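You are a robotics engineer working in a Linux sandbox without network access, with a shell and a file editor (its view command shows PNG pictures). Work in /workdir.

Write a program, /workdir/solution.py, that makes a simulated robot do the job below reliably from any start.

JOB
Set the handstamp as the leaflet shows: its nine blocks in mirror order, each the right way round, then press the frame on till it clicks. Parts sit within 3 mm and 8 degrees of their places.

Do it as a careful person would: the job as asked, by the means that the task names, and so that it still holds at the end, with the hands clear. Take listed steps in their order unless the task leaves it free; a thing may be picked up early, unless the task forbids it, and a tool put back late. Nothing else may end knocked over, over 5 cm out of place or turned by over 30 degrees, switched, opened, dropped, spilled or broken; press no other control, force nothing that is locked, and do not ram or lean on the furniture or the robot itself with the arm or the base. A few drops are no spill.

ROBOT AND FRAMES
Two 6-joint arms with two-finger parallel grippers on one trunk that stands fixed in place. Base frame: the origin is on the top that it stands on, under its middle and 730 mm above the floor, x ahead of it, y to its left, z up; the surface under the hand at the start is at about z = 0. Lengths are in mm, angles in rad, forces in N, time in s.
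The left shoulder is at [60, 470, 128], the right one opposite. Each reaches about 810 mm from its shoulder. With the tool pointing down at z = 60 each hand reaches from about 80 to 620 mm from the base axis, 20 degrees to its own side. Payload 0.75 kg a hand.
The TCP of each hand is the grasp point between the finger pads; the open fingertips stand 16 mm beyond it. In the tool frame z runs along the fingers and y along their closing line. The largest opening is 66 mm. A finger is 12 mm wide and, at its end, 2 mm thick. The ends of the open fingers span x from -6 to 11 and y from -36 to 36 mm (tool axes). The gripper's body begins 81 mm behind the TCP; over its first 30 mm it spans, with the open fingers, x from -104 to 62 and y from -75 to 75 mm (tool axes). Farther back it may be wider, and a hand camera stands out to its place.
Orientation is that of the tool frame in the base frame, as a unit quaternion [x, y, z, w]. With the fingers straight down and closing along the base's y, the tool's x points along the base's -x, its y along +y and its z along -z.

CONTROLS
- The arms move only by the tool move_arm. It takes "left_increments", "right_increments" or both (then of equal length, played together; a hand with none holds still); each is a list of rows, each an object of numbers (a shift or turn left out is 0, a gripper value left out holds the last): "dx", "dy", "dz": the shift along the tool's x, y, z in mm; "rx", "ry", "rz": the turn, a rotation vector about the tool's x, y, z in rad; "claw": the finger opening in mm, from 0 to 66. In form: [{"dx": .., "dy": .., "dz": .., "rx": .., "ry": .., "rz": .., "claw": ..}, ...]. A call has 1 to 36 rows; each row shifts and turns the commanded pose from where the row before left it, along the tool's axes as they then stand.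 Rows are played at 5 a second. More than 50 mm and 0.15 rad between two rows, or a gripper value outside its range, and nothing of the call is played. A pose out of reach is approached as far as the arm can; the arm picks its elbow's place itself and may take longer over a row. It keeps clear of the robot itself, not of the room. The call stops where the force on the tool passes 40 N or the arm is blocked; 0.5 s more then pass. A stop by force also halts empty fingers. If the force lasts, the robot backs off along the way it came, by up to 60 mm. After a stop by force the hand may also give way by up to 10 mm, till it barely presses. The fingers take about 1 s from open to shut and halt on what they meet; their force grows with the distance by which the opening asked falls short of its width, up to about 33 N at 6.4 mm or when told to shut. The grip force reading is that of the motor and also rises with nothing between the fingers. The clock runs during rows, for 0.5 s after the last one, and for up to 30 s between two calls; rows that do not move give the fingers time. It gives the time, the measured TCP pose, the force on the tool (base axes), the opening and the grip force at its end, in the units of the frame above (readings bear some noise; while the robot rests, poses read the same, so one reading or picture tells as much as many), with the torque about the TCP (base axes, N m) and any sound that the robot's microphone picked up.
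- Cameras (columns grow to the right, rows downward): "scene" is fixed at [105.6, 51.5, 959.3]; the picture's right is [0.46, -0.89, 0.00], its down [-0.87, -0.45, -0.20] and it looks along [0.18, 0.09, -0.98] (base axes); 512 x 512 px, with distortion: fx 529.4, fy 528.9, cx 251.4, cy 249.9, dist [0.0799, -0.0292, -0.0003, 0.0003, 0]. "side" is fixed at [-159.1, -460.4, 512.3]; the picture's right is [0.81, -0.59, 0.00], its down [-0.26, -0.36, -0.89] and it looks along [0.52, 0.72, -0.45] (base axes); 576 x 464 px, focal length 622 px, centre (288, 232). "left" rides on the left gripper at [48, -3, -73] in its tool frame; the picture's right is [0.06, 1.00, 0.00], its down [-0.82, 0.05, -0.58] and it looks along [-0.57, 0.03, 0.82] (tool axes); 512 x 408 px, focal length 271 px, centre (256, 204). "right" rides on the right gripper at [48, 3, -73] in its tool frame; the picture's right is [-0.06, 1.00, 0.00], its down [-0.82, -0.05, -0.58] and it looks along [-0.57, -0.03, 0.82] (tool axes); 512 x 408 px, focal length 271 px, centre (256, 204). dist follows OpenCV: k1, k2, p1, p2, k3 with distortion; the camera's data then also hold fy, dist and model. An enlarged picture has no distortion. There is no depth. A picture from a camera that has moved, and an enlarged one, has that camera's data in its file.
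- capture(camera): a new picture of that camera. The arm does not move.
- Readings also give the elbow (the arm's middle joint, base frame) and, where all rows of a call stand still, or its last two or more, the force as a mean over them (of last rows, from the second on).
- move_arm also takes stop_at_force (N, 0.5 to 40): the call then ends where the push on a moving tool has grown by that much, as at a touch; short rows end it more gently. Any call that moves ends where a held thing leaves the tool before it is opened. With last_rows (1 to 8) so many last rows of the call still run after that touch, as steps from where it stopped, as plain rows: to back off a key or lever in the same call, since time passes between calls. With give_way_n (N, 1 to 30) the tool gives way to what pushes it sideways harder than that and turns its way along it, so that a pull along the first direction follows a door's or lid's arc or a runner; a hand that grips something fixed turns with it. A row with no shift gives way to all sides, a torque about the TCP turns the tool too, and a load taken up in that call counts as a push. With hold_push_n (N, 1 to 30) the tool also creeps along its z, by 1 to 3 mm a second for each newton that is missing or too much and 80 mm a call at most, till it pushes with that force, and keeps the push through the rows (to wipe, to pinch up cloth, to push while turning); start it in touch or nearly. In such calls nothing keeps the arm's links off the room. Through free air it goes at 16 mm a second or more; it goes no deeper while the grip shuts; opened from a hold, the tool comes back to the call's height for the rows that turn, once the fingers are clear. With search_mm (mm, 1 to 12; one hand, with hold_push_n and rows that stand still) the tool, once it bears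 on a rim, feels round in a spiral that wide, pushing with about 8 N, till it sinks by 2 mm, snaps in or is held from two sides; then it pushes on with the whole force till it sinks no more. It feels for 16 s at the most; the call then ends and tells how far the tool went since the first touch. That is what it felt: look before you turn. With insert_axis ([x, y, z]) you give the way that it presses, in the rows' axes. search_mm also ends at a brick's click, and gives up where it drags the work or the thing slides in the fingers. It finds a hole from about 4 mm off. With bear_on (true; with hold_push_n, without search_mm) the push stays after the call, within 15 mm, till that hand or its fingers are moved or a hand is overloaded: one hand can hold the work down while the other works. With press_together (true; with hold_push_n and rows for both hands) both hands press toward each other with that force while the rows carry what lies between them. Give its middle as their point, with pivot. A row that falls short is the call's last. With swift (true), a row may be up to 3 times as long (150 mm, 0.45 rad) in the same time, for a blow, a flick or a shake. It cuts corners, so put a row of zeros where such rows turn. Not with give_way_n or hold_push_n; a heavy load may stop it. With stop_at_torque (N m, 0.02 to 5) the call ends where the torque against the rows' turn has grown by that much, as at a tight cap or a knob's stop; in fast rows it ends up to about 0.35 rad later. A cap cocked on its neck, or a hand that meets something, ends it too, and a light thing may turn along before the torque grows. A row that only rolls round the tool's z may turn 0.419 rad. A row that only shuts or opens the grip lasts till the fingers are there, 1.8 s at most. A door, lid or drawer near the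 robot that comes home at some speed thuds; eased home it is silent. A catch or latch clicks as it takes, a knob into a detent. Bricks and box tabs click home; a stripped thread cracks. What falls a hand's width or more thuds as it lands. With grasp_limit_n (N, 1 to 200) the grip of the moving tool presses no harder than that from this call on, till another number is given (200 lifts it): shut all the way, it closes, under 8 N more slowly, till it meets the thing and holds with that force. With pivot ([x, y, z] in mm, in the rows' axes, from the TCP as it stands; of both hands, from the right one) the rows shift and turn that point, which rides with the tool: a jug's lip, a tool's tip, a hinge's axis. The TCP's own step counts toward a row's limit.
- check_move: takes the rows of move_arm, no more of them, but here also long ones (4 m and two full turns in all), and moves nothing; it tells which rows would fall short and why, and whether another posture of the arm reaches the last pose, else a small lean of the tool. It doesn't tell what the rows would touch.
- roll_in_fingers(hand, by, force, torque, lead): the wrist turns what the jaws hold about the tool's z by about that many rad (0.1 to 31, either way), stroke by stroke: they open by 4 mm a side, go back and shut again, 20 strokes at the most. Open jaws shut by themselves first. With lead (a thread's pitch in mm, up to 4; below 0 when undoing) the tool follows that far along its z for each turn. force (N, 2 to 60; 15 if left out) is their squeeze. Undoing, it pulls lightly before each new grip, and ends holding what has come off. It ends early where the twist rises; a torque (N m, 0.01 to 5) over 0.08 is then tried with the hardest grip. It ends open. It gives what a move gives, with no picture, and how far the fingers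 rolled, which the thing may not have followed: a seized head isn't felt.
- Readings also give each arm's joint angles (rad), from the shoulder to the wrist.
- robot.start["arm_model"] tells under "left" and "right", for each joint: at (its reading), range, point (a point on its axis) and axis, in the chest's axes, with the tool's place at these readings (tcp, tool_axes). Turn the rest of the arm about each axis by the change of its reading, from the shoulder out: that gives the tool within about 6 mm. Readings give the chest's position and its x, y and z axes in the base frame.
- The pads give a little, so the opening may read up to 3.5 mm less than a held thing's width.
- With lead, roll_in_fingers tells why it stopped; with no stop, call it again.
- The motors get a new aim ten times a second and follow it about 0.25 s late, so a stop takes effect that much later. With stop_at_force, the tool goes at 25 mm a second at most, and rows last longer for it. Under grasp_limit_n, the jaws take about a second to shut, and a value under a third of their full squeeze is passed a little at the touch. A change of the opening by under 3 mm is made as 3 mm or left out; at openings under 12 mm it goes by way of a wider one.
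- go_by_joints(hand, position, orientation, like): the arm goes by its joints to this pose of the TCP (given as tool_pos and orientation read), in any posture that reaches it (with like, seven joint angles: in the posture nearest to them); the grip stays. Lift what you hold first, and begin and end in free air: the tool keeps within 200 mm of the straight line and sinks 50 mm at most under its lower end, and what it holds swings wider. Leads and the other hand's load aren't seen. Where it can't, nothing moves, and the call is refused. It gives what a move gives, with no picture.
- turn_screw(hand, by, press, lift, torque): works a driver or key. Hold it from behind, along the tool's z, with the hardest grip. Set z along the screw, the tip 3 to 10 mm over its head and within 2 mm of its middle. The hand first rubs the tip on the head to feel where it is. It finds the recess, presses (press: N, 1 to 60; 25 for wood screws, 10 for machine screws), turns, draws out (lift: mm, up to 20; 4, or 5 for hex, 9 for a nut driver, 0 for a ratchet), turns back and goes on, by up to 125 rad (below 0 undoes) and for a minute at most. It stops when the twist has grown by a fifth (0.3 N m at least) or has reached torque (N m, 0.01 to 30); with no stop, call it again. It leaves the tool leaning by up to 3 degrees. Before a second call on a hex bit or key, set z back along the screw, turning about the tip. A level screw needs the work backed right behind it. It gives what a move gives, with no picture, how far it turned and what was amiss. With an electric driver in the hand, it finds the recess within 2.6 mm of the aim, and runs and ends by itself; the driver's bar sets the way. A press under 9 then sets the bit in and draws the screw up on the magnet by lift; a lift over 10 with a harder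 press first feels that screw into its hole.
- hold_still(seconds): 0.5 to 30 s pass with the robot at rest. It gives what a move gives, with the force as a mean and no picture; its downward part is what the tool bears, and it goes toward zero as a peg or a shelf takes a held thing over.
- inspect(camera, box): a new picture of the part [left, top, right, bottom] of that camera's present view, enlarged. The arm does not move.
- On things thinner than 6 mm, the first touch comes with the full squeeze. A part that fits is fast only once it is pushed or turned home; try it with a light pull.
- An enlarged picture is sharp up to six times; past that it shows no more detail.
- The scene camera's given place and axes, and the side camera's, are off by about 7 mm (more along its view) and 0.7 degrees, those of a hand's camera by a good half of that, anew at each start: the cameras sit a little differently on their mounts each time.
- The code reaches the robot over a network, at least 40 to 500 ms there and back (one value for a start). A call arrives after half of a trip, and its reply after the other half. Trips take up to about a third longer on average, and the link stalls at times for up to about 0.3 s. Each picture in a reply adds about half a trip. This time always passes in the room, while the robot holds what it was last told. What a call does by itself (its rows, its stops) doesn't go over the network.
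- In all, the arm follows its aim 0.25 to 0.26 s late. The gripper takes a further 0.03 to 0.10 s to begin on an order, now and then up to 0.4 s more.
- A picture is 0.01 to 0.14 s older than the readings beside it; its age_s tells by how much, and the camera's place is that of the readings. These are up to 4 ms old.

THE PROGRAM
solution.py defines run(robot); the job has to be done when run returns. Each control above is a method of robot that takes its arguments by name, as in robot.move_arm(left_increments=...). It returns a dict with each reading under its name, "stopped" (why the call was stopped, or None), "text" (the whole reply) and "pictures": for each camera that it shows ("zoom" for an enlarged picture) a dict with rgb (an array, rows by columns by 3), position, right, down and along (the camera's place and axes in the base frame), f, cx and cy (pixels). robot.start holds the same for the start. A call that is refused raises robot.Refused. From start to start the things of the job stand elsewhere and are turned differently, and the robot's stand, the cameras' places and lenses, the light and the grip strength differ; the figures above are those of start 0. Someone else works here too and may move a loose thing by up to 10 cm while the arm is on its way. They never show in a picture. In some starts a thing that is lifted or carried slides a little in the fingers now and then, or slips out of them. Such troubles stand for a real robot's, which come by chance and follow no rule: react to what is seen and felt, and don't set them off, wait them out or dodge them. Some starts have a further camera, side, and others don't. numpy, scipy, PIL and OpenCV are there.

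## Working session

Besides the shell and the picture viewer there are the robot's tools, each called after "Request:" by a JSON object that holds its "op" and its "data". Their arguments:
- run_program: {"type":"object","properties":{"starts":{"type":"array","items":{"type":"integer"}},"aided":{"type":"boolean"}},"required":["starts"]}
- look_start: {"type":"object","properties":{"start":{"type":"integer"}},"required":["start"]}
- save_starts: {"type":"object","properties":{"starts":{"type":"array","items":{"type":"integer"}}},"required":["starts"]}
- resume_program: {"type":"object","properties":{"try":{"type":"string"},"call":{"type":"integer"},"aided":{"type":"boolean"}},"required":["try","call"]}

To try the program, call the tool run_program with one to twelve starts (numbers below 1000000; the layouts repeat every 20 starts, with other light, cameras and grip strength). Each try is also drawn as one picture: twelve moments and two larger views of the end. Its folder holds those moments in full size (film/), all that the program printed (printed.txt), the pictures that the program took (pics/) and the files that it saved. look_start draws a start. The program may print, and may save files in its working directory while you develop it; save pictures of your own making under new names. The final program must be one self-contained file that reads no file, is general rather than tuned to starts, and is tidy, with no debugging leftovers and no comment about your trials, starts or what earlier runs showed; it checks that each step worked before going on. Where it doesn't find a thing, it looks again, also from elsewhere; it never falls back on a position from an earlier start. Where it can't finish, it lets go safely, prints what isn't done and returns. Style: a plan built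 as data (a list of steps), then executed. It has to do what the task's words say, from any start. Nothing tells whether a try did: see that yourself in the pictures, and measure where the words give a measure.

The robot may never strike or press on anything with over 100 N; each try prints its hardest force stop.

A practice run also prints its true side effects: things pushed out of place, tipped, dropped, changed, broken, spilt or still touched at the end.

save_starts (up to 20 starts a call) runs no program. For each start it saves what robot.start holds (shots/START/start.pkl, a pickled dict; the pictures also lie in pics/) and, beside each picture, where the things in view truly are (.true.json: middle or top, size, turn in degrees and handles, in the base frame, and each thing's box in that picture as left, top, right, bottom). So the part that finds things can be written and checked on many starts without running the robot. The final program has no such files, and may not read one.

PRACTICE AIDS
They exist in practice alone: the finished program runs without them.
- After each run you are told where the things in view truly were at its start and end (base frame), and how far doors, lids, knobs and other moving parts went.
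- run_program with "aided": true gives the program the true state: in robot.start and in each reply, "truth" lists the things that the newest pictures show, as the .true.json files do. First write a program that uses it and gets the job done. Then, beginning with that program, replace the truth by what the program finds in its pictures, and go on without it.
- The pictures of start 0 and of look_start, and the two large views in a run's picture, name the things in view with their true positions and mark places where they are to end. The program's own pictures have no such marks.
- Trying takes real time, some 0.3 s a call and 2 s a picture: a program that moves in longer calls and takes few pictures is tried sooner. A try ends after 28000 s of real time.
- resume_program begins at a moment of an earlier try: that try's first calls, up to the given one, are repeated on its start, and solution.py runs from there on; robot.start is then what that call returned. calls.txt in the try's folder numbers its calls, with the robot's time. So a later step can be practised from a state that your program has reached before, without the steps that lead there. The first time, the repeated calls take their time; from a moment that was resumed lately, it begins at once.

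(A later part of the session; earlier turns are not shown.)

Request:
{"op": "run_program", "data": {"starts": [103,104,106,117,118,119,129,130,131,135]}}

```text
start 103: the program ran to its end; ended at 797 s after 558 calls; force stops 0; side effects: none; picture: runs/024_start103/film.png
truly, at the start (base frame, mm): letter m block middle [299.0, 168.0, 23.0], turned -3.0 degrees; letter i block middle [270.0, -160.0, 23.0], turned -178.0 degrees; letter n block middle [209.0, -184.0, 23.0], turned 138.0 degrees; letter t block middle [221.0, 188.0, 23.0], turned -104.0 degrees; figure four block middle [270.0, -215.0, 23.0], turned -79.0 degrees; figure seven block middle [205.0, 140.0, 23.0], turned -84.0 degrees; figure two block middle [280.0, 266.0, 23.0], turned -67.0 degrees; figure three block middle [302.0, 70.0, 23.0], turned -51.0 degrees; figure eight block middle [228.0, -240.0, 23.0], turned -133.0 degrees; retaining frame middle [344.0, -84.0, 15.0], turned -101.0 degrees; letter k block middle [270.0, -270.0, 23.0], turned -96.0 degrees; type holder middle [220.0, -10.0, 40.0], turned -90.0 degrees; figure six block middle [205.0, -270.0, 23.0], turned -83.0 degrees; type board middle [280.0, -10.0, 27.0], turned -90.0 degrees; letter a block middle [205.0, 250.0, 23.0], turned -76.0 degrees; handstamp leaflet middle [560.0, 5.0, 133.0], turned -87.0 degrees
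truly, at the end (base frame, mm): letter m block middle [220.0, -74.0, 64.0], turned -91.0 degrees; letter i block middle [220.0, -58.0, 64.0], turned 90.0 degrees; letter n block middle [220.0, -43.0, 64.0], turned 90.0 degrees; letter t block middle [220.0, -28.0, 64.0], turned -90.0 degrees; figure four block middle [220.0, -5.0, 64.0], turned -90.0 degrees; figure seven block middle [220.0, 10.0, 64.0], turned -90.0 degrees; figure two block middle [220.0, 25.0, 64.0], turned -90.0 degrees; figure three block middle [220.0, 41.0, 64.0], turned -90.0 degrees; figure eight block middle [220.0, 56.0, 64.0], turned 90.0 degrees; retaining frame middle [220.0, -9.0, 66.0], turned -90.0 degrees; letter k block middle [270.0, -270.0, 23.0], turned -96.0 degrees; figure six block middle [205.0, -270.0, 23.0], turned -83.0 degrees; letter a block middle [205.0, 250.0, 23.0], turned -76.0 degrees
The stamp is set and its frame has clicked on.

start 104: the program ran to its end; ended at 995 s after 632 calls; force stops 0; side effects: none; picture: runs/024_start104/film.png
truly, at the start (base frame, mm): letter m block middle [319.0, 187.0, 23.0], turned -174.0 degrees; letter i block middle [224.0, -130.0, 23.0], turned 134.0 degrees; letter n block middle [149.0, -149.0, 23.0], turned -159.0 degrees; letter t block middle [176.0, 189.0, 23.0], turned -123.0 degrees; figure four block middle [260.0, -202.0, 23.0], turned 62.0 degrees; figure seven block middle [150.0, 116.0, 23.0], turned -69.0 degrees; figure two block middle [267.0, 221.0, 23.0], turned 89.0 degrees; figure three block middle [210.0, 109.0, 23.0], turned -26.0 degrees; figure eight block middle [155.0, -215.0, 23.0], turned -87.0 degrees; retaining frame middle [302.0, 24.0, 15.0], turned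 -68.0 degrees; letter k block middle [220.0, -270.0, 23.0], turned -96.0 degrees; handstamp leaflet middle [514.0, -96.0, 133.0], turned -93.0 degrees; type board middle [230.0, -10.0, 27.0], turned -90.0 degrees; type holder middle [170.0, -10.0, 40.0], turned -90.0 degrees; figure six block middle [155.0, -270.0, 23.0], turned -83.0 degrees; letter a block middle [155.0, 250.0, 23.0], turned -76.0 degrees
truly, at the end (base frame, mm): letter m block middle [170.0, -76.0, 64.0], turned -90.0 degrees; letter i block middle [170.0, -61.0, 64.0], turned 91.0 degrees; letter n block middle [170.0, -46.0, 64.0], turned 90.0 degrees; letter t block middle [171.0, -30.0, 64.0], turned -90.0 degrees; figure four block middle [171.0, -8.0, 64.0], turned -90.0 degrees; figure seven block middle [171.0, 8.0, 64.0], turned -90.0 degrees; figure two block middle [171.0, 23.0, 64.0], turned -90.0 degrees; figure three block middle [171.0, 38.0, 64.0], turned -90.0 degrees; figure eight block middle [171.0, 53.0, 64.0], turned -90.0 degrees; retaining frame middle [170.0, -11.0, 66.0], turned -90.0 degrees; letter k block middle [220.0, -270.0, 23.0], turned -96.0 degrees; figure six block middle [155.0, -270.0, 23.0], turned -83.0 degrees; letter a block middle [155.0, 250.0, 23.0], turned -76.0 degrees; tasting tray middle [245.0, 835.0, 14.0], turned -90.0 degrees
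find the holder with each hand: the right camera does not find the holder
set block 4: the part does not line up with its place
The stamp is set and its frame has clicked on.

start 106: the program ran to its end; ended at 768 s after 473 calls; force stops 0; side effects: none; picture: runs/024_start106/film.png
truly, at the start (base frame, mm): letter m block middle [337.0, 156.0, 23.0], turned -9.0 degrees; letter i block middle [312.0, -143.0, 23.0], turned -13.0 degrees; letter n block middle [284.0, -182.0, 23.0], turned -140.0 degrees; letter t block middle [255.0, 145.0, 23.0], turned -99.0 degrees; figure four block middle [320.0, -265.0, 23.0], turned -79.0 degrees; figure seven block middle [275.0, 75.0, 23.0], turned 22.0 degrees; figure two block middle [322.0, 232.0, 23.0], turned -76.0 degrees; figure three block middle [320.0, 90.0, 23.0], turned -8.0 degrees; figure eight block middle [268.0, -269.0, 23.0], turned -120.0 degrees; retaining frame middle [407.0, -120.0, 15.0], turned 65.0 degrees; letter k block middle [320.0, -320.0, 23.0], turned -96.0 degrees; figure six block middle [255.0, -320.0, 23.0], turned -83.0 degrees; type holder middle [270.0, -60.0, 40.0], turned -90.0 degrees; letter a block middle [255.0, 200.0, 23.0], turned -76.0 degrees; type board middle [330.0, -60.0, 27.0], turned -90.0 degrees; handstamp leaflet middle [591.0, -19.0, 133.0], turned -93.0 degrees
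truly, at the end (base frame, mm): letter m block middle [271.0, -124.0, 64.0], turned -90.0 degrees; letter i block middle [271.0, -108.0, 64.0], turned 90.0 degrees; letter n block middle [271.0, -93.0, 64.0], turned 90.0 degrees; letter t block middle [271.0, -78.0, 64.0], turned -89.0 degrees; figure four block middle [271.0, -55.0, 64.0], turned -90.0 degrees; figure seven block middle [271.0, -40.0, 64.0], turned -90.0 degrees; figure two block middle [271.0, -25.0, 64.0], turned -90.0 degrees; figure three block middle [271.0, -10.0, 64.0], turned -90.0 degrees; figure eight block middle [271.0, 5.0, 64.0], turned 90.0 degrees; retaining frame middle [271.0, -59.0, 66.0], turned 90.0 degrees; letter k block middle [320.0, -320.0, 23.0], turned -96.0 degrees; figure six block middle [255.0, -320.0, 23.0], turned -83.0 degrees; letter a block middle [255.0, 200.0, 23.0], turned -76.0 degrees
The stamp is set and its frame has clicked on.

start 117: the program ran to its end; ended at 909 s after 484 calls; force stops 0; side effects: none; picture: runs/024_start117/film.png
truly, at the start (base frame, mm): letter m block middle [380.0, 139.0, 23.0], turned -75.0 degrees; letter i block middle [357.0, -176.0, 23.0], turned -141.0 degrees; letter n block middle [255.0, -210.0, 23.0], turned -102.0 degrees; letter t block middle [255.0, 145.0, 23.0], turned -99.0 degrees; figure four block middle [368.0, -276.0, 23.0], turned 146.0 degrees; figure seven block middle [254.0, 107.0, 23.0], turned 85.0 degrees; figure two block middle [294.0, 264.0, 23.0], turned 77.0 degrees; figure three block middle [342.0, 64.0, 23.0], turned 84.0 degrees; figure eight block middle [255.0, -265.0, 23.0], turned -87.0 degrees; retaining frame middle [416.0, 2.0, 15.0], turned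 89.0 degrees; type holder middle [270.0, -60.0, 40.0], turned -90.0 degrees; letter a block middle [255.0, 200.0, 23.0], turned -76.0 degrees; type board middle [330.0, -60.0, 27.0], turned -90.0 degrees; letter k block middle [320.0, -320.0, 23.0], turned -96.0 degrees; figure six block middle [255.0, -320.0, 23.0], turned -83.0 degrees; handstamp leaflet middle [579.0, -59.0, 133.0], turned -90.0 degrees
truly, at the end (base frame, mm): letter m block middle [271.0, -126.0, 64.0], turned -90.0 degrees; letter i block middle [271.0, -110.0, 64.0], turned 90.0 degrees; letter n block middle [271.0, -95.0, 64.0], turned 90.0 degrees; letter t block middle [271.0, -80.0, 64.0], turned -90.0 degrees; figure four block middle [271.0, -57.0, 64.0], turned -90.0 degrees; figure seven block middle [271.0, -42.0, 64.0], turned -90.0 degrees; figure two block middle [271.0, -27.0, 64.0], turned -90.0 degrees; figure three block middle [271.0, -12.0, 64.0], turned -89.0 degrees; figure eight block middle [271.0, 3.0, 64.0], turned -90.0 degrees; retaining frame middle [271.0, -61.0, 66.0], turned 90.0 degrees; letter k block middle [320.0, -320.0, 23.0], turned -96.0 degrees; figure six block middle [255.0, -320.0, 23.0], turned -83.0 degrees; letter a block middle [255.0, 200.0, 23.0], turned -76.0 degrees; tasting tray middle [345.0, 785.0, 14.0], turned -90.0 degrees
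The stamp is set and its frame has clicked on.

start 118: the program ran to its end; ended at 838 s after 466 calls; force stops 0; side effects: none; picture: runs/024_start118/film.png
truly, at the start (base frame, mm): letter m block middle [351.0, 199.0, 23.0], turned -68.0 degrees; letter i block middle [326.0, -128.0, 23.0], turned 1.0 degrees; letter n block middle [237.0, -135.0, 23.0], turned 55.0 degrees; letter t block middle [205.0, 195.0, 23.0], turned -99.0 degrees; figure four block middle [268.0, -199.0, 23.0], turned 143.0 degrees; figure seven block middle [219.0, 158.0, 23.0], turned 89.0 degrees; figure two block middle [253.0, 341.0, 23.0], turned -102.0 degrees; figure three block middle [314.0, 139.0, 23.0], turned 62.0 degrees; figure eight block middle [225.0, -237.0, 23.0], turned 29.0 degrees; retaining frame middle [360.0, 10.0, 15.0], turned -100.0 degrees; type holder middle [220.0, -10.0, 40.0], turned -90.0 degrees; type board middle [280.0, -10.0, 27.0], turned -90.0 degrees; letter k block middle [270.0, -270.0, 23.0], turned -96.0 degrees; letter a block middle [205.0, 250.0, 23.0], turned -76.0 degrees; handstamp leaflet middle [573.0, -49.0, 133.0], turned -90.0 degrees; figure six block middle [205.0, -270.0, 23.0], turned -83.0 degrees
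truly, at the end (base frame, mm): letter m block middle [221.0, -75.0, 64.0], turned -90.0 degrees; letter i block middle [221.0, -59.0, 64.0], turned -90.0 degrees; letter n block middle [220.0, -44.0, 64.0], turned 90.0 degrees; letter t block middle [221.0, -29.0, 64.0], turned -90.0 degrees; figure four block middle [220.0, -6.0, 64.0], turned -90.0 degrees; figure seven block middle [220.0, 9.0, 64.0], turned -90.0 degrees; figure two block middle [220.0, 25.0, 64.0], turned -90.0 degrees; figure three block middle [220.0, 40.0, 64.0], turned -90.0 degrees; figure eight block middle [220.0, 55.0, 64.0], turned -89.0 degrees; retaining frame middle [220.0, -10.0, 66.0], turned -90.0 degrees; letter k block middle [270.0, -270.0, 23.0], turned -96.0 degrees; figure six block middle [205.0, -270.0, 23.0], turned -83.0 degrees; letter a block middle [205.0, 250.0, 23.0], turned -76.0 degrees; tasting tray middle [295.0, 835.0, 14.0], turned -90.0 degrees
The stamp is set and its frame has clicked on.

start 119: the program ran to its end; ended at 776 s after 481 calls; force stops 0; side effects: none; picture: runs/024_start119/film.png
truly, at the start (base frame, mm): letter m block middle [281.0, 163.0, 23.0], turned -162.0 degrees; letter i block middle [207.0, -132.0, 23.0], turned 106.0 degrees; letter n block middle [155.0, -160.0, 23.0], turned -102.0 degrees; letter t block middle [155.0, 195.0, 23.0], turned -99.0 degrees; figure four block middle [222.0, -191.0, 23.0], turned 20.0 degrees; figure seven block middle [155.0, 140.0, 23.0], turned -84.0 degrees; figure two block middle [240.0, 311.0, 23.0], turned -66.0 degrees; figure three block middle [220.0, 140.0, 23.0], turned -8.0 degrees; figure eight block middle [169.0, -212.0, 23.0], turned -113.0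 degrees; retaining frame middle [260.0, -10.0, 15.0], turned -90.0 degrees; type holder middle [170.0, -10.0, 40.0], turned -90.0 degrees; type board middle [230.0, -10.0, 27.0], turned -90.0 degrees; letter k block middle [220.0, -270.0, 23.0], turned -96.0 degrees; handstamp leaflet middle [516.0, 99.0, 133.0], turned -94.0 degrees; figure six block middle [155.0, -270.0, 23.0], turned -83.0 degrees; letter a block middle [155.0, 250.0, 23.0], turned -76.0 degrees
truly, at the end (base frame, mm): letter m block middle [170.0, -76.0, 64.0], turned -90.0 degrees; letter i block middle [170.0, -60.0, 64.0], turned 90.0 degrees; letter n block middle [170.0, -45.0, 64.0], turned 90.0 degrees; letter t block middle [170.0, -30.0, 64.0], turned -90.0 degrees; figure four block middle [170.0, -7.0, 64.0], turned -90.0 degrees; figure seven block middle [170.0, 8.0, 64.0], turned -90.0 degrees; figure two block middle [170.0, 23.0, 64.0], turned -90.0 degrees; figure three block middle [170.0, 38.0, 64.0], turned -90.0 degrees; figure eight block middle [170.0, 53.0, 64.0], turned 90.0 degrees; retaining frame middle [170.0, -11.0, 66.0], turned -90.0 degrees; letter k block middle [220.0, -270.0, 23.0], turned -96.0 degrees; figure six block middle [155.0, -270.0, 23.0], turned -83.0 degrees; letter a block middle [155.0, 250.0, 23.0], turned -76.0 degrees; handstamp leaflet middle [516.0, 99.0, 133.0], turned -94.0 degrees
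The stamp is set and its frame has clicked on.

start 129: the program ran to its end; ended at 1175 s after 797 calls; force stops 6, the hardest at 44 N; side effects: none; picture: runs/024_start129/film.png
truly, at the start (base frame, mm): letter m block middle [325.0, 167.0, 23.0], turned -165.0 degrees; letter i block middle [338.0, -114.0, 23.0], turned 180.0 degrees; letter n block middle [205.0, -160.0, 23.0], turned -102.0 degrees; letter t block middle [205.0, 195.0, 23.0], turned -99.0 degrees; figure four block middle [323.0, -176.0, 23.0], turned 72.0 degrees; figure seven block middle [205.0, 140.0, 23.0], turned -84.0 degrees; figure two block middle [279.0, 313.0, 23.0], turned -38.0 degrees; figure three block middle [261.0, 119.0, 23.0], turned 109.0 degrees; figure eight block middle [227.0, -216.0, 23.0], turned -2.0 degrees; retaining frame middle [378.0, 15.0, 15.0], turned -77.0 degrees; letter k block middle [270.0, -270.0, 23.0], turned -96.0 degrees; figure six block middle [205.0, -270.0, 23.0], turned -83.0 degrees; handstamp leaflet middle [537.0, 66.0, 133.0], turned -92.0 degrees; type holder middle [220.0, -10.0, 40.0], turned -90.0 degrees; letter a block middle [205.0, 250.0, 23.0], turned -76.0 degrees; type board middle [280.0, -10.0, 27.0], turned -90.0 degrees
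truly, at the end (base frame, mm): letter m block middle [222.0, -79.0, 64.0], turned -92.0 degrees; letter i block middle [222.0, -63.0, 64.0], turned 90.0 degrees; letter n block middle [222.0, -48.0, 64.0], turned 90.0 degrees; letter t block middle [222.0, -33.0, 64.0], turned -90.0 degrees; figure four block middle [222.0, -10.0, 64.0], turned -90.0 degrees; figure seven block middle [222.0, 5.0, 64.0], turned -90.0 degrees; figure two block middle [222.0, 20.0, 64.0], turned -90.0 degrees; figure three block middle [222.0, 35.0, 64.0], turned -90.0 degrees; figure eight block middle [222.0, 51.0, 64.0], turned -90.0 degrees; retaining frame middle [222.0, -14.0, 66.0], turned -90.0 degrees; letter k block middle [271.0, -273.0, 23.0], turned -96.0 degrees; figure six block middle [206.0, -273.0, 23.0], turned -83.0 degrees; letter a block middle [206.0, 247.0, 23.0], turned -76.0 degrees; tasting tray middle [295.0, 835.0, 14.0], turned -90.0 degrees
press the frame till it clicks: the frame does not click
press the frame till it clicks: the frame does not click
find the holder with each hand: the right camera does not find the holder
find the holder with each hand: the right camera does not find the holder
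find the holder with each hand: the right camera does not find the holder
find the holder with each hand: the right camera does not find the holder
find the holder with each hand: the right camera does not find the holder
Not done: find the holder with each hand; set block M; set block I; set block N; set block T; set block 4; set block 7; set block 2; set block 3; set block 8; check the row; lay the frame on; press the frame till it clicks; check the stamp with the hands clear

start 130: the program ran to its end; ended at 877 s after 511 calls; force stops 0; side effects: none; picture: runs/024_start130/film.png
truly, at the start (base frame, mm): letter m block middle [330.0, 157.0, 23.0], turned 169.0 degrees; letter i block middle [266.0, -97.0, 23.0], turned -114.0 degrees; letter n block middle [205.0, -210.0, 23.0], turned -102.0 degrees; letter t block middle [222.0, 139.0, 23.0], turned 91.0 degrees; figure four block middle [307.0, -239.0, 23.0], turned 146.0 degrees; figure seven block middle [205.0, 90.0, 23.0], turned -84.0 degrees; figure two block middle [262.0, 255.0, 23.0], turned 35.0 degrees; figure three block middle [259.0, 102.0, 23.0], turned -132.0 degrees; figure eight block middle [204.0, -288.0, 23.0], turned -131.0 degrees; retaining frame middle [358.0, 3.0, 15.0], turned -114.0 degrees; type holder middle [220.0, -60.0, 40.0], turned -90.0 degrees; type board middle [280.0, -60.0, 27.0], turned -90.0 degrees; letter k block middle [270.0, -320.0, 23.0], turned -96.0 degrees; letter a block middle [205.0, 200.0, 23.0], turned -76.0 degrees; figure six block middle [205.0, -320.0, 23.0], turned -83.0 degrees; handstamp leaflet middle [567.0, -158.0, 133.0], turned -90.0 degrees
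truly, at the end (base frame, mm): letter m block middle [221.0, -124.0, 64.0], turned -90.0 degrees; letter i block middle [220.0, -108.0, 64.0], turned 90.0 degrees; letter n block middle [221.0, -93.0, 64.0], turned 90.0 degrees; letter t block middle [220.0, -78.0, 64.0], turned -90.0 degrees; figure four block middle [220.0, -55.0, 64.0], turned -90.0 degrees; figure seven block middle [220.0, -40.0, 64.0], turned -90.0 degrees; figure two block middle [220.0, -24.0, 64.0], turned -90.0 degrees; figure three block middle [221.0, -10.0, 64.0], turned -90.0 degrees; figure eight block middle [221.0, 6.0, 64.0], turned 90.0 degrees; retaining frame middle [220.0, -59.0, 66.0], turned -90.0 degrees; letter k block middle [270.0, -320.0, 23.0], turned -96.0 degrees; figure six block middle [205.0, -320.0, 23.0], turned -83.0 degrees; letter a block middle [205.0, 200.0, 23.0], turned -76.0 degrees; tasting tray middle [295.0, 785.0, 14.0], turned -90.0 degrees; handstamp leaflet middle [567.0, -158.0, 133.0], turned -90.0 degrees
The stamp is set and its frame has clicked on.

start 131: the program ran to its end; ended at 882 s after 483 calls; force stops 0; side effects: none; picture: runs/024_start131/film.png
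truly, at the start (base frame, mm): letter m block middle [300.0, 143.0, 23.0], turned 73.0 degrees; letter i block middle [333.0, -118.0, 23.0], turned -143.0 degrees; letter n block middle [220.0, -128.0, 23.0], turned -95.0 degrees; letter t block middle [205.0, 195.0, 23.0], turned -99.0 degrees; figure four block middle [270.0, -215.0, 23.0], turned -79.0 degrees; figure seven block middle [220.0, 108.0, 23.0], turned -27.0 degrees; figure two block middle [294.0, 317.0, 23.0], turned 37.0 degrees; figure three block middle [256.0, 105.0, 23.0], turned 37.0 degrees; figure eight block middle [230.0, -225.0, 23.0], turned -117.0 degrees; retaining frame middle [381.0, 9.0, 15.0], turned -102.0 degrees; letter k block middle [270.0, -270.0, 23.0], turned -96.0 degrees; type holder middle [220.0, -10.0, 40.0], turned -90.0 degrees; type board middle [280.0, -10.0, 27.0], turned -90.0 degrees; handstamp leaflet middle [560.0, 71.0, 133.0], turned -95.0 degrees; figure six block middle [205.0, -270.0, 23.0], turned -83.0 degrees; letter a block middle [205.0, 250.0, 23.0], turned -76.0 degrees
truly, at the end (base frame, mm): letter m block middle [220.0, -73.0, 64.0], turned -90.0 degrees; letter i block middle [220.0, -58.0, 64.0], turned 90.0 degrees; letter n block middle [220.0, -43.0, 64.0], turned 90.0 degrees; letter t block middle [220.0, -28.0, 64.0], turned -90.0 degrees; figure four block middle [220.0, -5.0, 64.0], turned -90.0 degrees; figure seven block middle [220.0, 10.0, 64.0], turned -90.0 degrees; figure two block middle [220.0, 25.0, 64.0], turned -90.0 degrees; figure three block middle [220.0, 41.0, 64.0], turned -90.0 degrees; figure eight block middle [220.0, 56.0, 64.0], turned 90.0 degrees; retaining frame middle [220.0, -9.0, 66.0], turned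 -90.0 degrees; letter k block middle [270.0, -270.0, 23.0], turned -96.0 degrees; figure six block middle [205.0, -270.0, 23.0], turned -83.0 degrees; letter a block middle [205.0, 250.0, 23.0], turned -76.0 degrees
set block 7: the part sits badly in the fingers
The stamp is set and its frame has clicked on.

start 135: the program ran to its end; ended at 879 s after 538 calls; force stops 0; side effects: none; picture: runs/024_start135/film.png
truly, at the start (base frame, mm): letter m block middle [365.0, 172.0, 23.0], turned 165.0 degrees; letter i block middle [268.0, -69.0, 23.0], turned -96.0 degrees; letter n block middle [201.0, -152.0, 23.0], turned -168.0 degrees; letter t block middle [227.0, 198.0, 23.0], turned 126.0 degrees; figure four block middle [340.0, -167.0, 23.0], turned 150.0 degrees; figure seven block middle [205.0, 140.0, 23.0], turned -84.0 degrees; figure two block middle [315.0, 245.0, 23.0], turned -74.0 degrees; figure three block middle [330.0, 66.0, 23.0], turned -56.0 degrees; figure eight block middle [202.0, -242.0, 23.0], turned -91.0 degrees; retaining frame middle [365.0, -44.0, 15.0], turned 59.0 degrees; letter k block middle [270.0, -270.0, 23.0], turned -96.0 degrees; figure six block middle [205.0, -270.0, 23.0], turned -83.0 degrees; handstamp leaflet middle [542.0, -147.0, 133.0], turned -90.0 degrees; type holder middle [220.0, -10.0, 40.0], turned -90.0 degrees; type board middle [280.0, -10.0, 27.0], turned -90.0 degrees; letter a block middle [205.0, 250.0, 23.0], turned -76.0 degrees
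truly, at the end (base frame, mm): letter m block middle [221.0, -74.0, 64.0], turned -90.0 degrees; letter i block middle [220.0, -59.0, 64.0], turned 90.0 degrees; letter n block middle [221.0, -44.0, 64.0], turned 90.0 degrees; letter t block middle [221.0, -29.0, 64.0], turned -89.0 degrees; figure four block middle [220.0, -6.0, 64.0], turned -89.0 degrees; figure seven block middle [220.0, 9.0, 64.0], turned -89.0 degrees; figure two block middle [220.0, 24.0, 64.0], turned -90.0 degrees; figure three block middle [220.0, 40.0, 64.0], turned -90.0 degrees; figure eight block middle [220.0, 55.0, 64.0], turned -90.0 degrees; retaining frame middle [220.0, -10.0, 66.0], turned 90.0 degrees; letter k block middle [270.0, -270.0, 23.0], turned -96.0 degrees; figure six block middle [205.0, -270.0, 23.0], turned -83.0 degrees; letter a block middle [205.0, 250.0, 23.0], turned -76.0 degrees; handstamp leaflet middle [542.0, -147.0, 133.0], turned -90.0 degrees
The stamp is set and its frame has clicked on.
```

```bash
cd /workdir && python3 st.py 024_start129 024_start104 024_start131 && grep -n "lay_frame" runs/024_start129/log.txt | head -3
```

```text
024_start129 1175.2 c797 END real 1123
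  c43   pick l M      a1 h2 s3 b0.81 p0.88-0.97 (-0.4 12.7 p-11 0.90) 
  c73   pick r I      a2 h4 s3 b0.93 p0.92-1.00 (0.7 12.2 p0 1.00) 
  c114  pick r N      a1 h3 s3 b0.92 p0.97-1.00 (-0.2 12.4 p0 0.91) 
  c148  pick l T      a1 h1 s3 b0.89 p0.91-0.98 (-0.2 11.3 p0 1.00) 
  c177  pick r 4      a1 h1 s3 b0.96 p0.97-1.00 (0.6 12.3 p0 0.98) 
  c206  pick l 7      a1 h1 s3 b0.97 p0.86-0.90 (0.1 11.4 p0 1.00) 
  c235  pick l 2      a1 h2 s3 b0.97 p0.93-0.99 (0.3 11.4 p0 0.98) 
  c267  pick l 3      a1 h2 s3 b0.91 p0.94-0.97 (0.5 13.3 p0 0.97) 
  c299  pick r 8      a1 h3 s3 b0.94 p0.43-1.00 (0.7 11.4 p-0 0.96) 
  c351  lay_frame     a0 h0 s0   
  c355  pick l frame  a1 h1 s3 b0.81  (-33.9 2.0 p-0 0.98) 
  c393  press_frame   a6 h0 s45   c420 move_arm stopped in row 4 (left hand): the force on the tool passed it | c420 heard snap | c452 move_arm stopped in row 4 (left hand): the force on the tool passed it | c488 move_arm stopped in row 4 (left hand): the force on the tool passed it | c490 pre
  c524  lay_frame     a0 h0 s0   
  c524  press_frame   a6 h0 s48   c555 move_arm stopped in row 4 (left hand): the force on the tool passed it | c590 move_arm stopped in row 4 (left hand): the force on the tool passed it | c621 move_arm stopped in row 5 (left hand): the force on the tool passed it | c623 press_frame the frame
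024_start104 989.2 c632 END real 944
   42.5 c41 SETBACK sight_holder the right camera does not find the holder
  c80   pick l M      a2 h0 s6 b0.86  (0.2 12.0 p0 0.92) (0.3 12.0 p0 0.94) relay
  c104  pick r M      a1 h2 s3 b0.88 p0.80-0.99 (-0.2 12.8 p15 0.97) 
  c137  pick r I      a1 h2 s3 b0.89 p1.00-1.00 (-0.4 12.3 p15 1.00) 
  c167  pick r N      a1 h3 s4 b0.82 p0.96-1.00 (-1.2 12.2 p15 1.00) 
  c204  pick l T      a1 h1 s3 b0.75 p0.92-0.96 (-1.1 14.1 p-23 0.96) 
  c233  pick r 4      a2 h4 s5 b0.93 p0.28-1.00 (0.6 13.4 p15 0.97) (0.5 13.7 p15 0.99) c248 right hand out of reach, approached as far as the arm can row 33 (row  | c265 seat_block the part does not line up with its place | relay
  c293  pick l 4      a1 h1 s3 b0.83 p0.88-0.96 (-0.3 14.2 p-23 0.94) 
  c319  pick l 7      a1 h1 s3 b0.95 p0.88-0.96 (-0.3 12.3 p-10 1.00) c321 left hand out of reach, approached as far as the arm can row 7 (row 7:
  c347  pick l 2      a1 h1 s3 b0.86 p0.88-0.96 (-1.2 12.9 p-11 0.98) 
  c375  pick l 3      a2 h2 s3 b0.97 p0.85-0.93 (-0.1 17.9 p-11 0.98) 
  c408  pick r 8      a2 h0 s6 b0.83  (-0.9 12.4 p0 0.95) (-0.9 12.4 p0 0.94) relay
  c435  pick l 8      a1 h2 s3 b0.84 p0.74-1.00 (-0.5 12.3 p-11 0.95) 
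  c482  lay_frame     a0 h0 s0   
  c486  pick l frame  a1 h7 s7 b0.85  (-34.1 2.4 p-11 0.98) (-34.3 2.3 p-5 0.98) c547 sight_window the frame has moved in the fingers t_window:0.99/0.00/748
  c587  press_frame   a2 h0 s11   c613 heard snap
024_start131 872.3 c483 END real 781
  c53   pick l M      a1 h1 s4 b0.78 p0.87-0.95 (-0.3 12.8 p-11 0.96) 
  c82   pick r I      a1 h1 s3 b0.93 p0.94-0.99 (-0.5 10.6 p0 0.96) 
  c110  pick r N      a1 h1 s3 b0.82 p0.95-0.98 (-0.8 11.5 p0 0.96) 
  c137  pick l T      a1 h3 s3 b0.82 p0.89-0.98 (-0.7 11.9 p0 1.00) 
  c173  pick r 4      a1 h1 s4 b0.86 p0.97-0.99 (-0.4 12.3 p0 0.99) 
  c203  pick l 7      a2 h0 s7 b0.98  (-0.4 19.4 p-23 0.93) (-0.4 22.1 p-24 0.99) (-0.4 22.1 p-24 0.99) c220 sight_pocket block 7 has moved in the fingers t_pocket:0.77/0.77/48 | c223 seat_block the part sits badly in the fingers | relay
  c251  pick l 7      a1 h3 s4 b0.86 p0.81-0.91 (0.3 11.8 p0 0.98) 
  c286  pick l 2      a1 h3 s3 b0.97 p0.85-0.94 (1.3 12.6 p-0 1.00) 
  c319  pick l 3      a1 h1 s3 b0.89 p0.91-0.94 (1.3 12.3 p-0 1.00) 
  c346  pick r 8      a1 h2 s3 b0.87 p0.63-1.00 (-0.3 12.3 p0 0.93) 
  c394  lay_frame     a0 h0 s0   
  c398  pick r frame  a2 h1 s3 b0.67  (-31.0 1.5 p-11 0.99) 
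  c439  press_frame   a2 h0 s10   c464 heard snap
229: 616.4 c351 > lay_frame
336: 817.7 c524 > lay_frame
```

```bash
cd /workdir && awk '/> lay_frame/{f=1} f' runs/024_start129/log.txt | cut -c1-230 | head -110
```

```text
 616.4 c351 > lay_frame
 616.4 c351   plan_frame left [-34.   0.] -76.99040136866327 0.0 
 627.4 c355   sight_row l 7 H [  3.76 225.31  60.5    0.67   0.59  -0.46] ight_row:0.84/0.87/960
 627.4 c355 > pick l frame 48 200
 631.2 c357   sight_frame l 25 d [-3.08  1.73 -1.78  0.15] tip [-31.73   0.03 110.28  -1.45   0.11  -0.38] ht_frame:0.81/0.00/528
 635.2 c359   sight_frame l 10 d [ 0.09 -2.88  0.27 -0.41] tip [-33.98   1.76  31.47  -0.63  -0.03   0.4 ] ht_frame:0.81/0.00/531
 640.6 c361   approach miss [ 0.34  0.06  1.16 -0.12  0.07  0.05] 
 640.6 c362   sight_frame l 8 d [ 0.36 -0.49  0.03 -0.13] tip [-34.25   0.17  21.22   0.5   -0.03   0.18] ht_frame:0.86/0.00/555
 644.7 c363   sink 18.1 [372.94  52.34  27.13] F [1.7, -0.7, 1.2] 
 646.4 c364   grip 0 200 (34.9, 32.3) 
 648.9 c368   gauge l held [-33.9   -0.05   1.99   0.61  -0.2    0.41] measure:0.98/0.00/775
 655.5 c373   sight_row l 6 H [  3.85 225.14  60.97   0.76   0.59  -0.48] t_window:1.00/0.00/853 ight_row:0.80/0.82/1122
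 655.5 c373   sight_window l 6 OFF [-1.02  1.31 55.38 -0.23  0.11  0.05] held [-33.82  -0.03   1.88   0.82  -0.36   0.38] 
 660.6 c375   approach 20 miss [-0.17 -0.28  1.37 -0.06 -0.02 -0.1 ] 
 660.6 c378   sight_row l 3 H [  3.57 224.42  61.25   0.95   0.52  -0.62] t_window:1.00/0.00/842 ight_row:0.84/0.88/1179
 660.6 c378   sight_window l 3 OFF [ 0.8   0.39 38.28 -0.33 -0.05  0.05] held [-33.83  -0.02   1.87   0.99  -0.31   0.37] 
 665.6 c380   approach 10 miss [-0.5   0.14  0.56  0.05 -0.02 -0.07] 
 665.6 c383   sight_row l 0 H [  3.35 224.08  61.39   1.25   0.73  -0.65] t_window:1.00/0.00/798 ight_row:0.81/0.88/1034
 665.6 c383   sight_window l 0 OFF [ 0.17 -0.37 20.84 -0.3  -0.15 -0.02] held [-33.84  -0.02   1.84   1.01  -0.32   0.35] 
 669.1 c384   sink 10.2 [223.41  26.27  89.47] F [-0.3, -1.0, 1.6] 
 669.1 c387   sight_row l 0 H [  3.12 223.75  61.34   1.39   0.64  -0.64] t_window:1.00/0.00/674 ight_row:0.81/0.86/1042
 669.1 c387   sight_window l 0 OFF [ 1.33  0.05 10.04 -0.65 -0.16 -0.13] held [-33.9    0.02   1.83   1.29  -0.33   0.35] 
 672.1 c388   sink 8.0 [223.13  26.39  81.78] F [0.1, -0.8, 1.7] 
 672.1 c391   sight_row l 0 H [  3.48 223.28  60.98   1.53   0.46  -0.85] t_window:0.99/0.00/446 ight_row:0.90/0.89/1197
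 672.1 c391   sight_window l 0 OFF [ 1.58  0.08  2.52 -0.58  0.17  0.03] held [-34.56  -0.01   1.94   1.06  -0.4    0.32] 
 674.6 c392   grip 43.9 (43.8, 0.0) 
 677.1 c393 > press_frame
 681.1 c398   sight_row l 6 H [  4.5  226.35  60.88   1.61   0.55  -0.4 ] ight_row:0.94/0.96/950
 686.2 c400   approach miss [ 0.07  0.23  0.41 -0.31 -0.21 -0.24] 
 686.2 c403   sight_row l 3 H [  4.62 225.21  60.84   1.66   0.27  -0.56] ight_row:0.95/0.96/950
 691.2 c405   approach miss [ 0.36  0.13 -1.4   0.11 -0.11  0.3 ] 
 691.2 c408   sight_row l 3 H [  4.84 224.89  60.51   1.69   0.2   -0.67] ight_row:0.94/0.96/976
 693.9 c409   sink 2.5 [223.61  -7.7   89.99] F [0.3, -1.6, 1.0] 
 695.5 c410   sink 2.5 [223.57  -7.87  87.38] F [-0.3, -1.1, 1.7] 
 697.2 c411   sink 2.5 [223.45  -7.85  85.58] F [1.6, -3.3, 11.4] 
 698.9 c412   sink 2.5 [223.65  -8.29  85.56] F [0.1, -1.2, 11.7] 
 700.6 c413   sink 2.5 [223.53  -8.29  85.54] F [0.2, -1.6, 15.4] 
 702.3 c414   sink 2.5 [223.5   -8.39  85.53] F [0.2, 0.0, 16.7] 
 704.0 c415   sink 2.5 [223.49  -8.42  85.32] F [-0.9, 1.6, 19.0] 
 705.6 c416   sink 2.5 [223.48  -8.51  85.3 ] F [-1.1, 2.4, 19.2] 
 707.3 c417   sink 2.5 [223.47  -8.63  85.28] F [-0.6, 4.2, 21.6] 
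 709.0 c418   sink 2.5 [223.55  -8.73  85.28] F [-1.5, 4.2, 24.1] 
 710.7 c419   sink 2.5 [223.53  -8.83  85.17] F [-2.0, 6.6, 22.9] 
 712.2 c420 STOPPED move_arm stopped in row 4 (left hand): the force on the tool passed its limit at 40 N (the readings are from after the stop); the commanded pose is now the measured one
 712.2 c420 KEY heard snap
 713.1 c421   sink 2.5 [222.55  -5.62  86.3 ] F [-2.8, 7.1, -1.9] 
 719.5 c427   sight_row l 6 H [  4.98 225.88  61.09   1.69   0.54  -0.42] ight_row:0.90/0.90/1031
 724.9 c429   approach miss [-0.23  0.28 -1.73 -0.04  0.11  0.1 ] 
 724.9 c432   sight_row l 3 H [  5.19 224.49  60.5    1.67   0.29  -0.57] ight_row:0.90/0.90/1063
 729.8 c434   approach miss [-1.14  0.25 -1.03  0.06  0.07 -0.02] 
 729.8 c437   sight_row l 3 H [  5.09 223.88  60.45   1.63   0.27  -0.7 ] ight_row:0.90/0.90/1086
 732.5 c438   sink 2.5 [223.17  31.26  90.26] F [-0.2, 0.7, 0.8] 
 734.2 c439   sink 2.5 [223.33  30.85  88.93] F [0.9, -1.2, 1.4] 
 736.0 c440   sink 2.5 [223.2   31.07  86.33] F [0.8, -1.6, 2.0] 
 737.6 c441   sink 2.5 [223.38  30.75  84.44] F [0.4, -0.6, 8.5] 
 739.3 c442   sink 2.5 [223.35  30.76  84.42] F [0.3, -1.4, 13.5] 
 741.0 c443   sink 2.5 [223.35  30.75  84.41] F [0.2, 0.6, 15.5] 
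 742.7 c444   sink 2.5 [223.43  30.73  84.39] F [0.0, 2.6, 17.2] 
 744.4 c445   sink 2.5 [223.4   30.74  84.37] F [-0.8, 2.6, 20.1] 
 746.1 c446   sink 2.5 [223.47  30.74  84.36] F [-0.8, 4.7, 21.5] 
 747.8 c447   sink 2.5 [223.46  30.72  84.34] F [-2.8, 6.3, 23.7] 
 749.5 c448   sink 2.5 [223.55  30.7   84.33] F [-2.2, 7.5, 27.7] 
 751.2 c449   sink 2.5 [223.52  30.72  84.31] F [-2.9, 8.8, 30.3] 
 752.9 c450   sink 2.5 [223.62  30.63  84.32] F [-3.5, 10.3, 32.8] 
 754.6 c451   sink 2.5 [223.72  30.51  84.31] F [-4.4, 12.6, 36.8] 
 755.9 c452 STOPPED move_arm stopped in row 4 (left hand): the force on the tool passed its limit at 44 N (the readings are from after the stop); the commanded pose is now the measured one
 756.9 c453   sink 2.5 [222.62  34.16  85.83] F [-1.6, 5.0, -1.3] 
 763.6 c459   sight_row l 6 H [  7.41 227.47  61.47   1.71   0.88  -0.28] ight_row:0.95/0.96/654
 768.8 c461   approach miss [-0.46  0.03 -1.45  0.2   0.25 -0.06] 
 768.8 c464   sight_row l 3 H [  7.52 226.67  61.34   1.78   0.63  -0.47] ight_row:0.94/0.93/688
 775.8 c467   approach miss [-0.12  0.05 -0.93  0.15  0.06 -0.01] 
 775.8 c470   sight_row l 3 H [  7.32 226.24  61.16   1.83   0.56  -0.48] ight_row:0.95/0.96/739
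 778.4 c471   sink 2.5 [225.   -50.35  86.85] F [2.8, -6.7, 1.4] 
 780.1 c472   sink 2.5 [225.19 -50.34  84.56] F [3.1, -7.0, 5.2] 
 781.8 c473   sink 2.5 [225.18 -50.32  84.43] F [2.0, -6.8, 7.4] 
 783.5 c474   sink 2.5 [225.18 -50.32  84.44] F [1.0, -4.7, 7.6] 
 785.2 c475   sink 2.5 [225.16 -50.31  84.41] F [1.0, -3.4, 9.4] 
 786.9 c476   sink 2.5 [225.27 -50.35  84.49] F [1.4, -2.6, 10.3] 
 788.6 c477   sink 2.5 [225.25 -50.31  84.47] F [0.0, -2.3, 11.8] 
 790.2 c478   sink 2.5 [225.24 -50.35  84.46] F [0.0, -0.3, 12.7] 
 792.0 c479   sink 2.5 [225.21 -50.2   84.44] F [-0.1, 3.9, 9.6] 
 793.6 c480   sink 2.5 [225.22 -50.33  84.32] F [-2.5, 9.4, 17.4] 
 795.3 c481   sink 2.5 [225.22 -50.42  84.32] F [-1.2, 6.1, 22.2] 
 797.0 c482   sink 2.5 [225.31 -50.45  84.32] F [-1.4, 7.5, 24.3] 
 798.7 c483   sink 2.5 [225.28 -50.5   84.28] F [-1.2, 9.0, 27.5] 
 800.4 c484   sink 2.5 [225.27 -50.51  84.25] F [-1.2, 8.3, 29.1] 
 802.1 c485   sink 2.5 [225.27 -50.54  84.24] F [-2.1, 7.9, 31.9] 
 803.8 c486   sink 2.5 [225.36 -50.63  84.24] F [-4.4, 12.0, 31.1] 
 805.4 c487   sink 2.5 [225.34 -50.73  84.2 ] F [-3.8, 11.6, 36.4] 
 806.9 c488 STOPPED move_arm stopped in row 4 (left hand): the force on the tool passed its limit at 43 N (the readings are from after the stop); the commanded pose is now the measured one
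 807.8 c489   sink 2.5 [224.31 -47.72  85.91] F [-2.7, 8.3, -1.5] 
 810.3 c490 SETBACK press_frame the frame does not click 
 810.3 c490 > let_go
 817.7 c492 > prepare
 817.7 c508   survey H [210.29 -15.86 -90.47] seated MINT47238 | A[197, 245, -75] 6[194, -279, -85] K[259, -279, -95] | F None nd_frame:0.47/0.00/335 nd_frame:0.39/0.00/274 nd_frame:0.40/0.00/286 nd_frame:0.35/0.00/249
 817.7 c508 > true_arms
 817.7 c508 > set_block M
 817.7 c508 > set_block I
 817.7 c508 > set_block N
 817.7 c508 > set_block T
 817.7 c508 > set_block 4
 817.7 c508 > set_block 7
 817.7 c508 > set_block 2
 817.7 c508 > set_block 3
 817.7 c508 > set_block 8
 817.7 c508 > check_row
 817.7 c524   survey H [210.29 -15.86 -90.47] seated MINT47238 | A[197, 245, -75] 6[194, -279, -85] K[259, -279, -95] | F None nd_frame:0.47/0.00/339 nd_frame:0.38/0.00/270 nd_frame:0.40/0.00/287 nd_frame:0.34/0.00/240
 817.7 c524 > lay_frame
 817.7 c524 > press_frame
 839.1 c529   sight_row l 6 H [  6.65 227.3   60.7    1.74   1.78  -0.3 ] ight_row:0.94/0.94/908
```

```bash
cd /workdir && for f in runs/02[124]_*/log.txt; do echo $f $(grep -B3 -A1 "heard snap" $f | grep sink | sed 's/.*sink 2.5 \[[^]]* \([0-9.]*\) *\] F \[\(.*\)\]/z\1 (\2)/' | tr '\n' ' '); done; sed -n '/c23[0-9] > pick r 4/,/c293/p' runs/024_start104/log.txt | cut -c1-260 | head -60; head -24 runs/024_start104/log.txt | cut -c1-200
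```

```text
runs/021_start100/log.txt
runs/021_start101/log.txt
runs/021_start102/log.txt
runs/021_start105/log.txt z88.95 (-1.0, -8.0, 24.2) z88.17 (-2.6, -9.7, 20.8)
runs/021_start107/log.txt z86.21 (-2.0, -8.0, 24.1) z86.12 (-2.7, -8.3, 27.3) z85.24 (-3.4, -11.1, 29.9)
runs/021_start108/log.txt z86.03 (-1.5, -3.3, 21.5) z86.05 (-2.2, -6.3, 24.1) z84.85 (-2.6, -7.5, 28.3)
runs/022_start100/log.txt z87.18 (-0.1, 0.2, 17.1) z87.17 (-0.3, -1.4, 16.7) z85.97 (-5.1, -17.0, 19.3)
runs/022_start101/log.txt z85.26 (-0.5, -3.3, 21.6) z85.33 (-2.6, -5.7, 22.8) z85.22 (-2.0, -6.2, 24.7) z84.21 (-4.0, -9.0, 24.6)
runs/022_start109/log.txt
runs/022_start110/log.txt
runs/022_start111/log.txt
runs/022_start112/log.txt z85.86 (0.1, -0.3, 17.2) z85.92 (-0.4, -2.0, 21.2) z85.96 (-0.5, -2.1, 21.3) z (-1.9, -4.0, 23.8)
runs/022_start113/log.txt z85.21 (-1.6, -3.9, 18.7) z85.24 (-1.6, -5.7, 21.7) z84.56 (-4.0, -5.9, 24.8)
runs/022_start114/log.txt z85.18 (-1.5, 7.5, 26.8) z (-3.1, 7.9, 28.2)
runs/022_start115/log.txt
runs/022_start116/log.txt z85.05 (-2.2, -6.3, 21.3) z84.02 (-1.5, -7.2, 25.0)
runs/024_start103/log.txt z84.82 (-0.6, -2.8, 18.8) z84.82 (-1.8, -2.8, 19.9) z (-1.9, -5.8, 22.6) z83.91 (-1.7, -8.0, 23.0)
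runs/024_start104/log.txt z86.42 (-2.6, 13.0, 24.2) z86.39 (-1.3, 11.1, 24.4) z86.29 (-2.1, 14.4, 26.3) z85.39 (-2.4, 14.0, 25.0)
runs/024_start106/log.txt z85.81 (-1.4, -0.8, 17.7) z85.79 (-1.8, -2.6, 20.6) z85.88 (-2.0, -2.9, 22.2) z85.08 (-1.5, -4.5, 24.4)
runs/024_start117/log.txt z87.59 (-0.8, 5.4, 23.5) z (-2.6, 7.8, 26.2) z87.38 (-5.1, 12.1, 27.1) z86.66 (-4.1, 10.8, 30.1)
runs/024_start118/log.txt z85.86 (-0.1, -2.1, 17.9) z85.88 (-1.0, -3.1, 21.0) z85.68 (-1.1, -1.8, 21.9) z85.36 (-0.2, -2.8, 24.1)
runs/024_start119/log.txt z85.98 (-1.7, 8.2, 21.3) z85.96 (-3.0, 8.3, 22.4) z85.86 (-1.9, 13.7, 26.7) z84.92 (-2.3, 8.6, 20.8)
runs/024_start129/log.txt z85.28 (-1.5, 4.2, 24.1) z85.17 (-2.0, 6.6, 22.9) z (-2.8, 7.1, -1.9)
runs/024_start130/log.txt z85.24 (-0.3, -1.7, 19.1) z85.26 (-0.9, -2.6, 19.3) z (-3.0, -4.5, 22.8) z84.61 (-2.3, -6.8, 25.6)
runs/024_start131/log.txt z86.41 (-0.4, -2.3, 18.9) z86.47 (1.0, -1.9, 20.3) z86.54 (-0.6, -3.7, 23.7) z85.74 (-1.9, -5.3, 23.9)
runs/024_start135/log.txt z (-2.0, -5.3, 13.8) z86.52 (-1.3, -5.7, 15.5) z86.31 (-1.1, -5.1, 22.6) z85.52 (-1.6, -5.3, 23.2)
 395.7 c233 > pick r 4 22.8 20
 408.3 c237   sight_block r 4 25 d [12.19  6.85  2.54  1.57] tip [ 12.69  -3.29 107.9   -1.7   14.58  -1.99] ht_block:0.93/0.83/127
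 411.4 c239   sight_block r 4 10 d [-1.53 -4.47 -0.53 -0.8 ] tip [ 2.68  1.86 43.08  0.11 15.9   0.74] ht_block:0.99/1.00/135
 415.6 c241   approach miss [-0.5   0.27  0.17 -0.08 -0.17  0.14] 
 415.6 c242   sight_block r 4 8 d [ 0.07 -0.95 -0.27 -0.09] tip [-0.19  1.01 31.58 -0.11 15.02  0.22] ht_block:0.99/1.00/143
 418.9 c243   sink 18.4 [ 249.63 -181.44   39.64] F [-0.7, 0.3, 2.4] 
 420.8 c244   grip 0 20 (13.8, 15.7) 
 423.3 c246   gauge r held [ 0.6  -0.   13.36 -0.2  14.91  0.19] measure:0.97/1.00/117
 423.3 c246 > seat_block r 4
 433.8 c248 KEY right hand out of reach, approached as far as the arm can row 33 (row 33: the arm would meet the robot's body; short by 4.0 mm and 0.052 rad)
 434.8 c250   sight_pocket r 6 off [ 9.53  9.45 49.13  1.45 -2.19  3.8 ] H [ -0.83 147.7   59.94  -0.82   0.03  -1.67] t_pocket:1.00/1.00/59 t_pocket:0.78/0.00/221 t_pocket:0.46/0.00/129 t_pocket:0.28/0.00/67 t_pocket:0.28/0.00/68 t_pocket:0.28/0.00/67 t_pocke
 439.8 c252   approach 20 miss [ 0.17 -0.12  0.43  0.04  0.16 -0.04] 
 439.8 c253   sight_pocket r 3 off [ 1.5  -1.81 20.43 -4.21 -0.34  0.37] H [ -2.23 150.29  59.82  -0.2    0.29  -2.09] t_pocket:1.00/1.00/59 t_pocket:0.75/0.00/173 t_pocket:0.75/0.00/173 t_pocket:0.67/0.00/132 t_pocket:0.66/0.00/131 t_pocket:0.67/0.00/132 t_po
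 444.4 c255   approach 10 miss [-0.94  0.18 -0.57 -0.14  0.09 -0.07] 
 444.4 c256   sight_pocket r 0 off [-0.3  -2.5   3.09 -4.22 -0.52  0.07] H [ -1.86 151.88  59.44   0.23   0.51  -2.27] t_pocket:1.00/1.00/59 t_pocket:1.00/0.00/206
 448.7 c258   approach 10 miss [ 0.48  0.35 -0.03 -0.08 -0.28  0.12] 
 448.7 c259   sight_pocket r 0 off [-0.06  0.75  2.81 -4.36 -0.29  0.05] H [ -2.14 151.78  59.87   1.15   0.57  -2.23] t_pocket:1.00/1.00/59 t_pocket:0.98/0.00/202
 453.0 c261   approach 10 miss [ 2.62  0.01 -0.06  0.13  0.06 -0.5 ] 
 453.0 c262   sight_pocket r 0 off [-0.15  2.54  3.29 -4.59 -0.15 -0.46] H [ -2.19 151.93  59.82   1.67   0.68  -2.31] t_pocket:1.00/1.00/59 t_pocket:1.00/0.00/203
 457.4 c264   approach 10 miss [ 5.31 -0.84  0.3   0.06 -0.05 -0.54] 
 457.4 c265   sight_pocket r 0 off [ 0.58  5.79  3.31 -3.93 -0.11 -0.54] H [ -2.2  151.57  60.1    1.64   0.69  -2.36] t_pocket:1.00/1.00/59 t_pocket:1.00/0.00/224
 457.4 c265 SETBACK seat_block the part does not line up with its place 
 457.4 c265 > let_go
 457.4 c265   free_spot r 4 [228.72  -1.04 -91.17] 
 457.4 c265 > put_down r
 462.2 c268   gauge r held [ 0.54  0.07 13.68  0.22 14.84  0.23] measure:0.99/1.00/118
 469.4 c271   approach miss [ 0.16  0.11 -0.   -0.01  0.02 -0.31] 
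 471.1 c272   sink 3 [221.3   -0.96  47.19] F [1.0, 1.0, 2.7] 
 472.8 c273   sink 3 [220.93  -2.5   41.75] F [-1.6, -3.0, 0.0] 
 474.5 c274   sink 3 [220.9   -2.12  40.04] F [-0.6, -0.2, 0.7] 
 476.2 c275   sink 3 [221.54  -1.16  39.25] F [-0.3, -0.1, 5.9] 
 477.9 c276   grip 23 (23.0, 0.1) 
 493.0 c280 > prepare
 493.0 c293   survey H [158.53  -9.61 -91.17] seated MINT | A[148, 250, -76] 2[260, 219, 89] 3[201, 108, -26] 7[141, 115, -71] 4[226, -5, -91] 8[140, -216, -86] K[204, -272, -96] 6[139, -271, -86] | F [256.26 100.14 -69.26] nd_frame:1.00/0.00/714
   0.0 c0 > prepare
   6.4 c3   find_fingers (True, array([ 48.55,  -4.14, -72.85])) _fingers:1.00/0.00/114
  12.7 c6   find_fingers (True, array([ 47.09,   2.39, -71.99])) _fingers:1.00/0.00/114
  12.7 c21   survey H [158.53  -9.6  -91.17] seated  | 7[141, 115, -71] A[148, 250, -76] 2[260, 219, 89] 3[201, 108, -26] T[168, 188, -126] M[311, 184, -176] I[211, -132, -46] 8[140, -216, -86] N[135,
  12.7 c21 > true_arms
  26.3 c26   fit_holder r 40 0.93 [ 3.71 20.76 -5.82  2.85 -2.22  3.31] 
  26.3 c26   true_up seen [ 3.71 20.76 -5.82  0.07 -2.3   3.26] zero [ -3.   6.   7. -14.  22. -56.] 
  35.4 c31   fit_holder r 8 0.71 [-2.2  -1.11 -1.38  6.02 -1.14  0.16] 
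  38.9 c36   fit_holder r 8 0.52 [ 7.99 -2.19 -3.11  3.38  2.54 -0.85] 
  42.5 c41   fit_holder r 8 0.64 [-2.18 -1.06 -2.42  4.93 -0.65  0.24] 
  42.5 c41 SETBACK sight_holder the right camera does not find the holder 
  42.5 c41 > let_go
  54.3 c43 > prepare
  54.3 c58   survey H [158.53  -9.61 -91.17] seated  | 7[141, 115, -71] A[148, 250, -76] 2[260, 219, 89] 3[201, 108, -26] T[168, 188, -126] M[311, 184, -176] I[211, -132, -46] 8[140, -216, -86] N[135,
  54.3 c58 > true_arms
  67.2 c63   fit_holder r 40 0.94 [ 4.08 20.8  -5.53  2.9  -2.23  3.38] 
  67.2 c63   true_up seen [ 4.08 20.8  -5.53  0.07 -2.31  3.32] zero [ -3.   5.   6. -13.  23. -58.] 
  76.2 c68   fit_holder r 8 0.93 [-0.69 -1.26 -0.71  7.63 -0.44 -0.02] 
  76.2 c68   true_up seen [-6.24 18.27 -0.94  7.37 -0.68  0.04] zero [  -0.    6.    5. -126.    6.  -37.] 
  76.2 c68   sight_holder r [  0.76 147.3   61.02   0.92  -0.1   -1.13] 
  94.8 c75   fit_holder l 40 0.93 [-4.05 15.8  -1.36  1.14  0.95 -0.02] 
  94.8 c75   true_up seen [-4.05 15.8  -1.36  0.    0.95 -0.01] zero [-2.  0. -0. -7. 14. -1.] 
 103.5 c80   fit_holder l 8 0.97 [ 2.22  0.97 -0.77  2.73 -0.72  0.5 ] 
 103.5 c80   true_up seen [ 2.44 15.12 -0.87  2.58 -0.62  0.5 ] zero [ -3.   1.  -1. -43.  -7.  10.] 
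```

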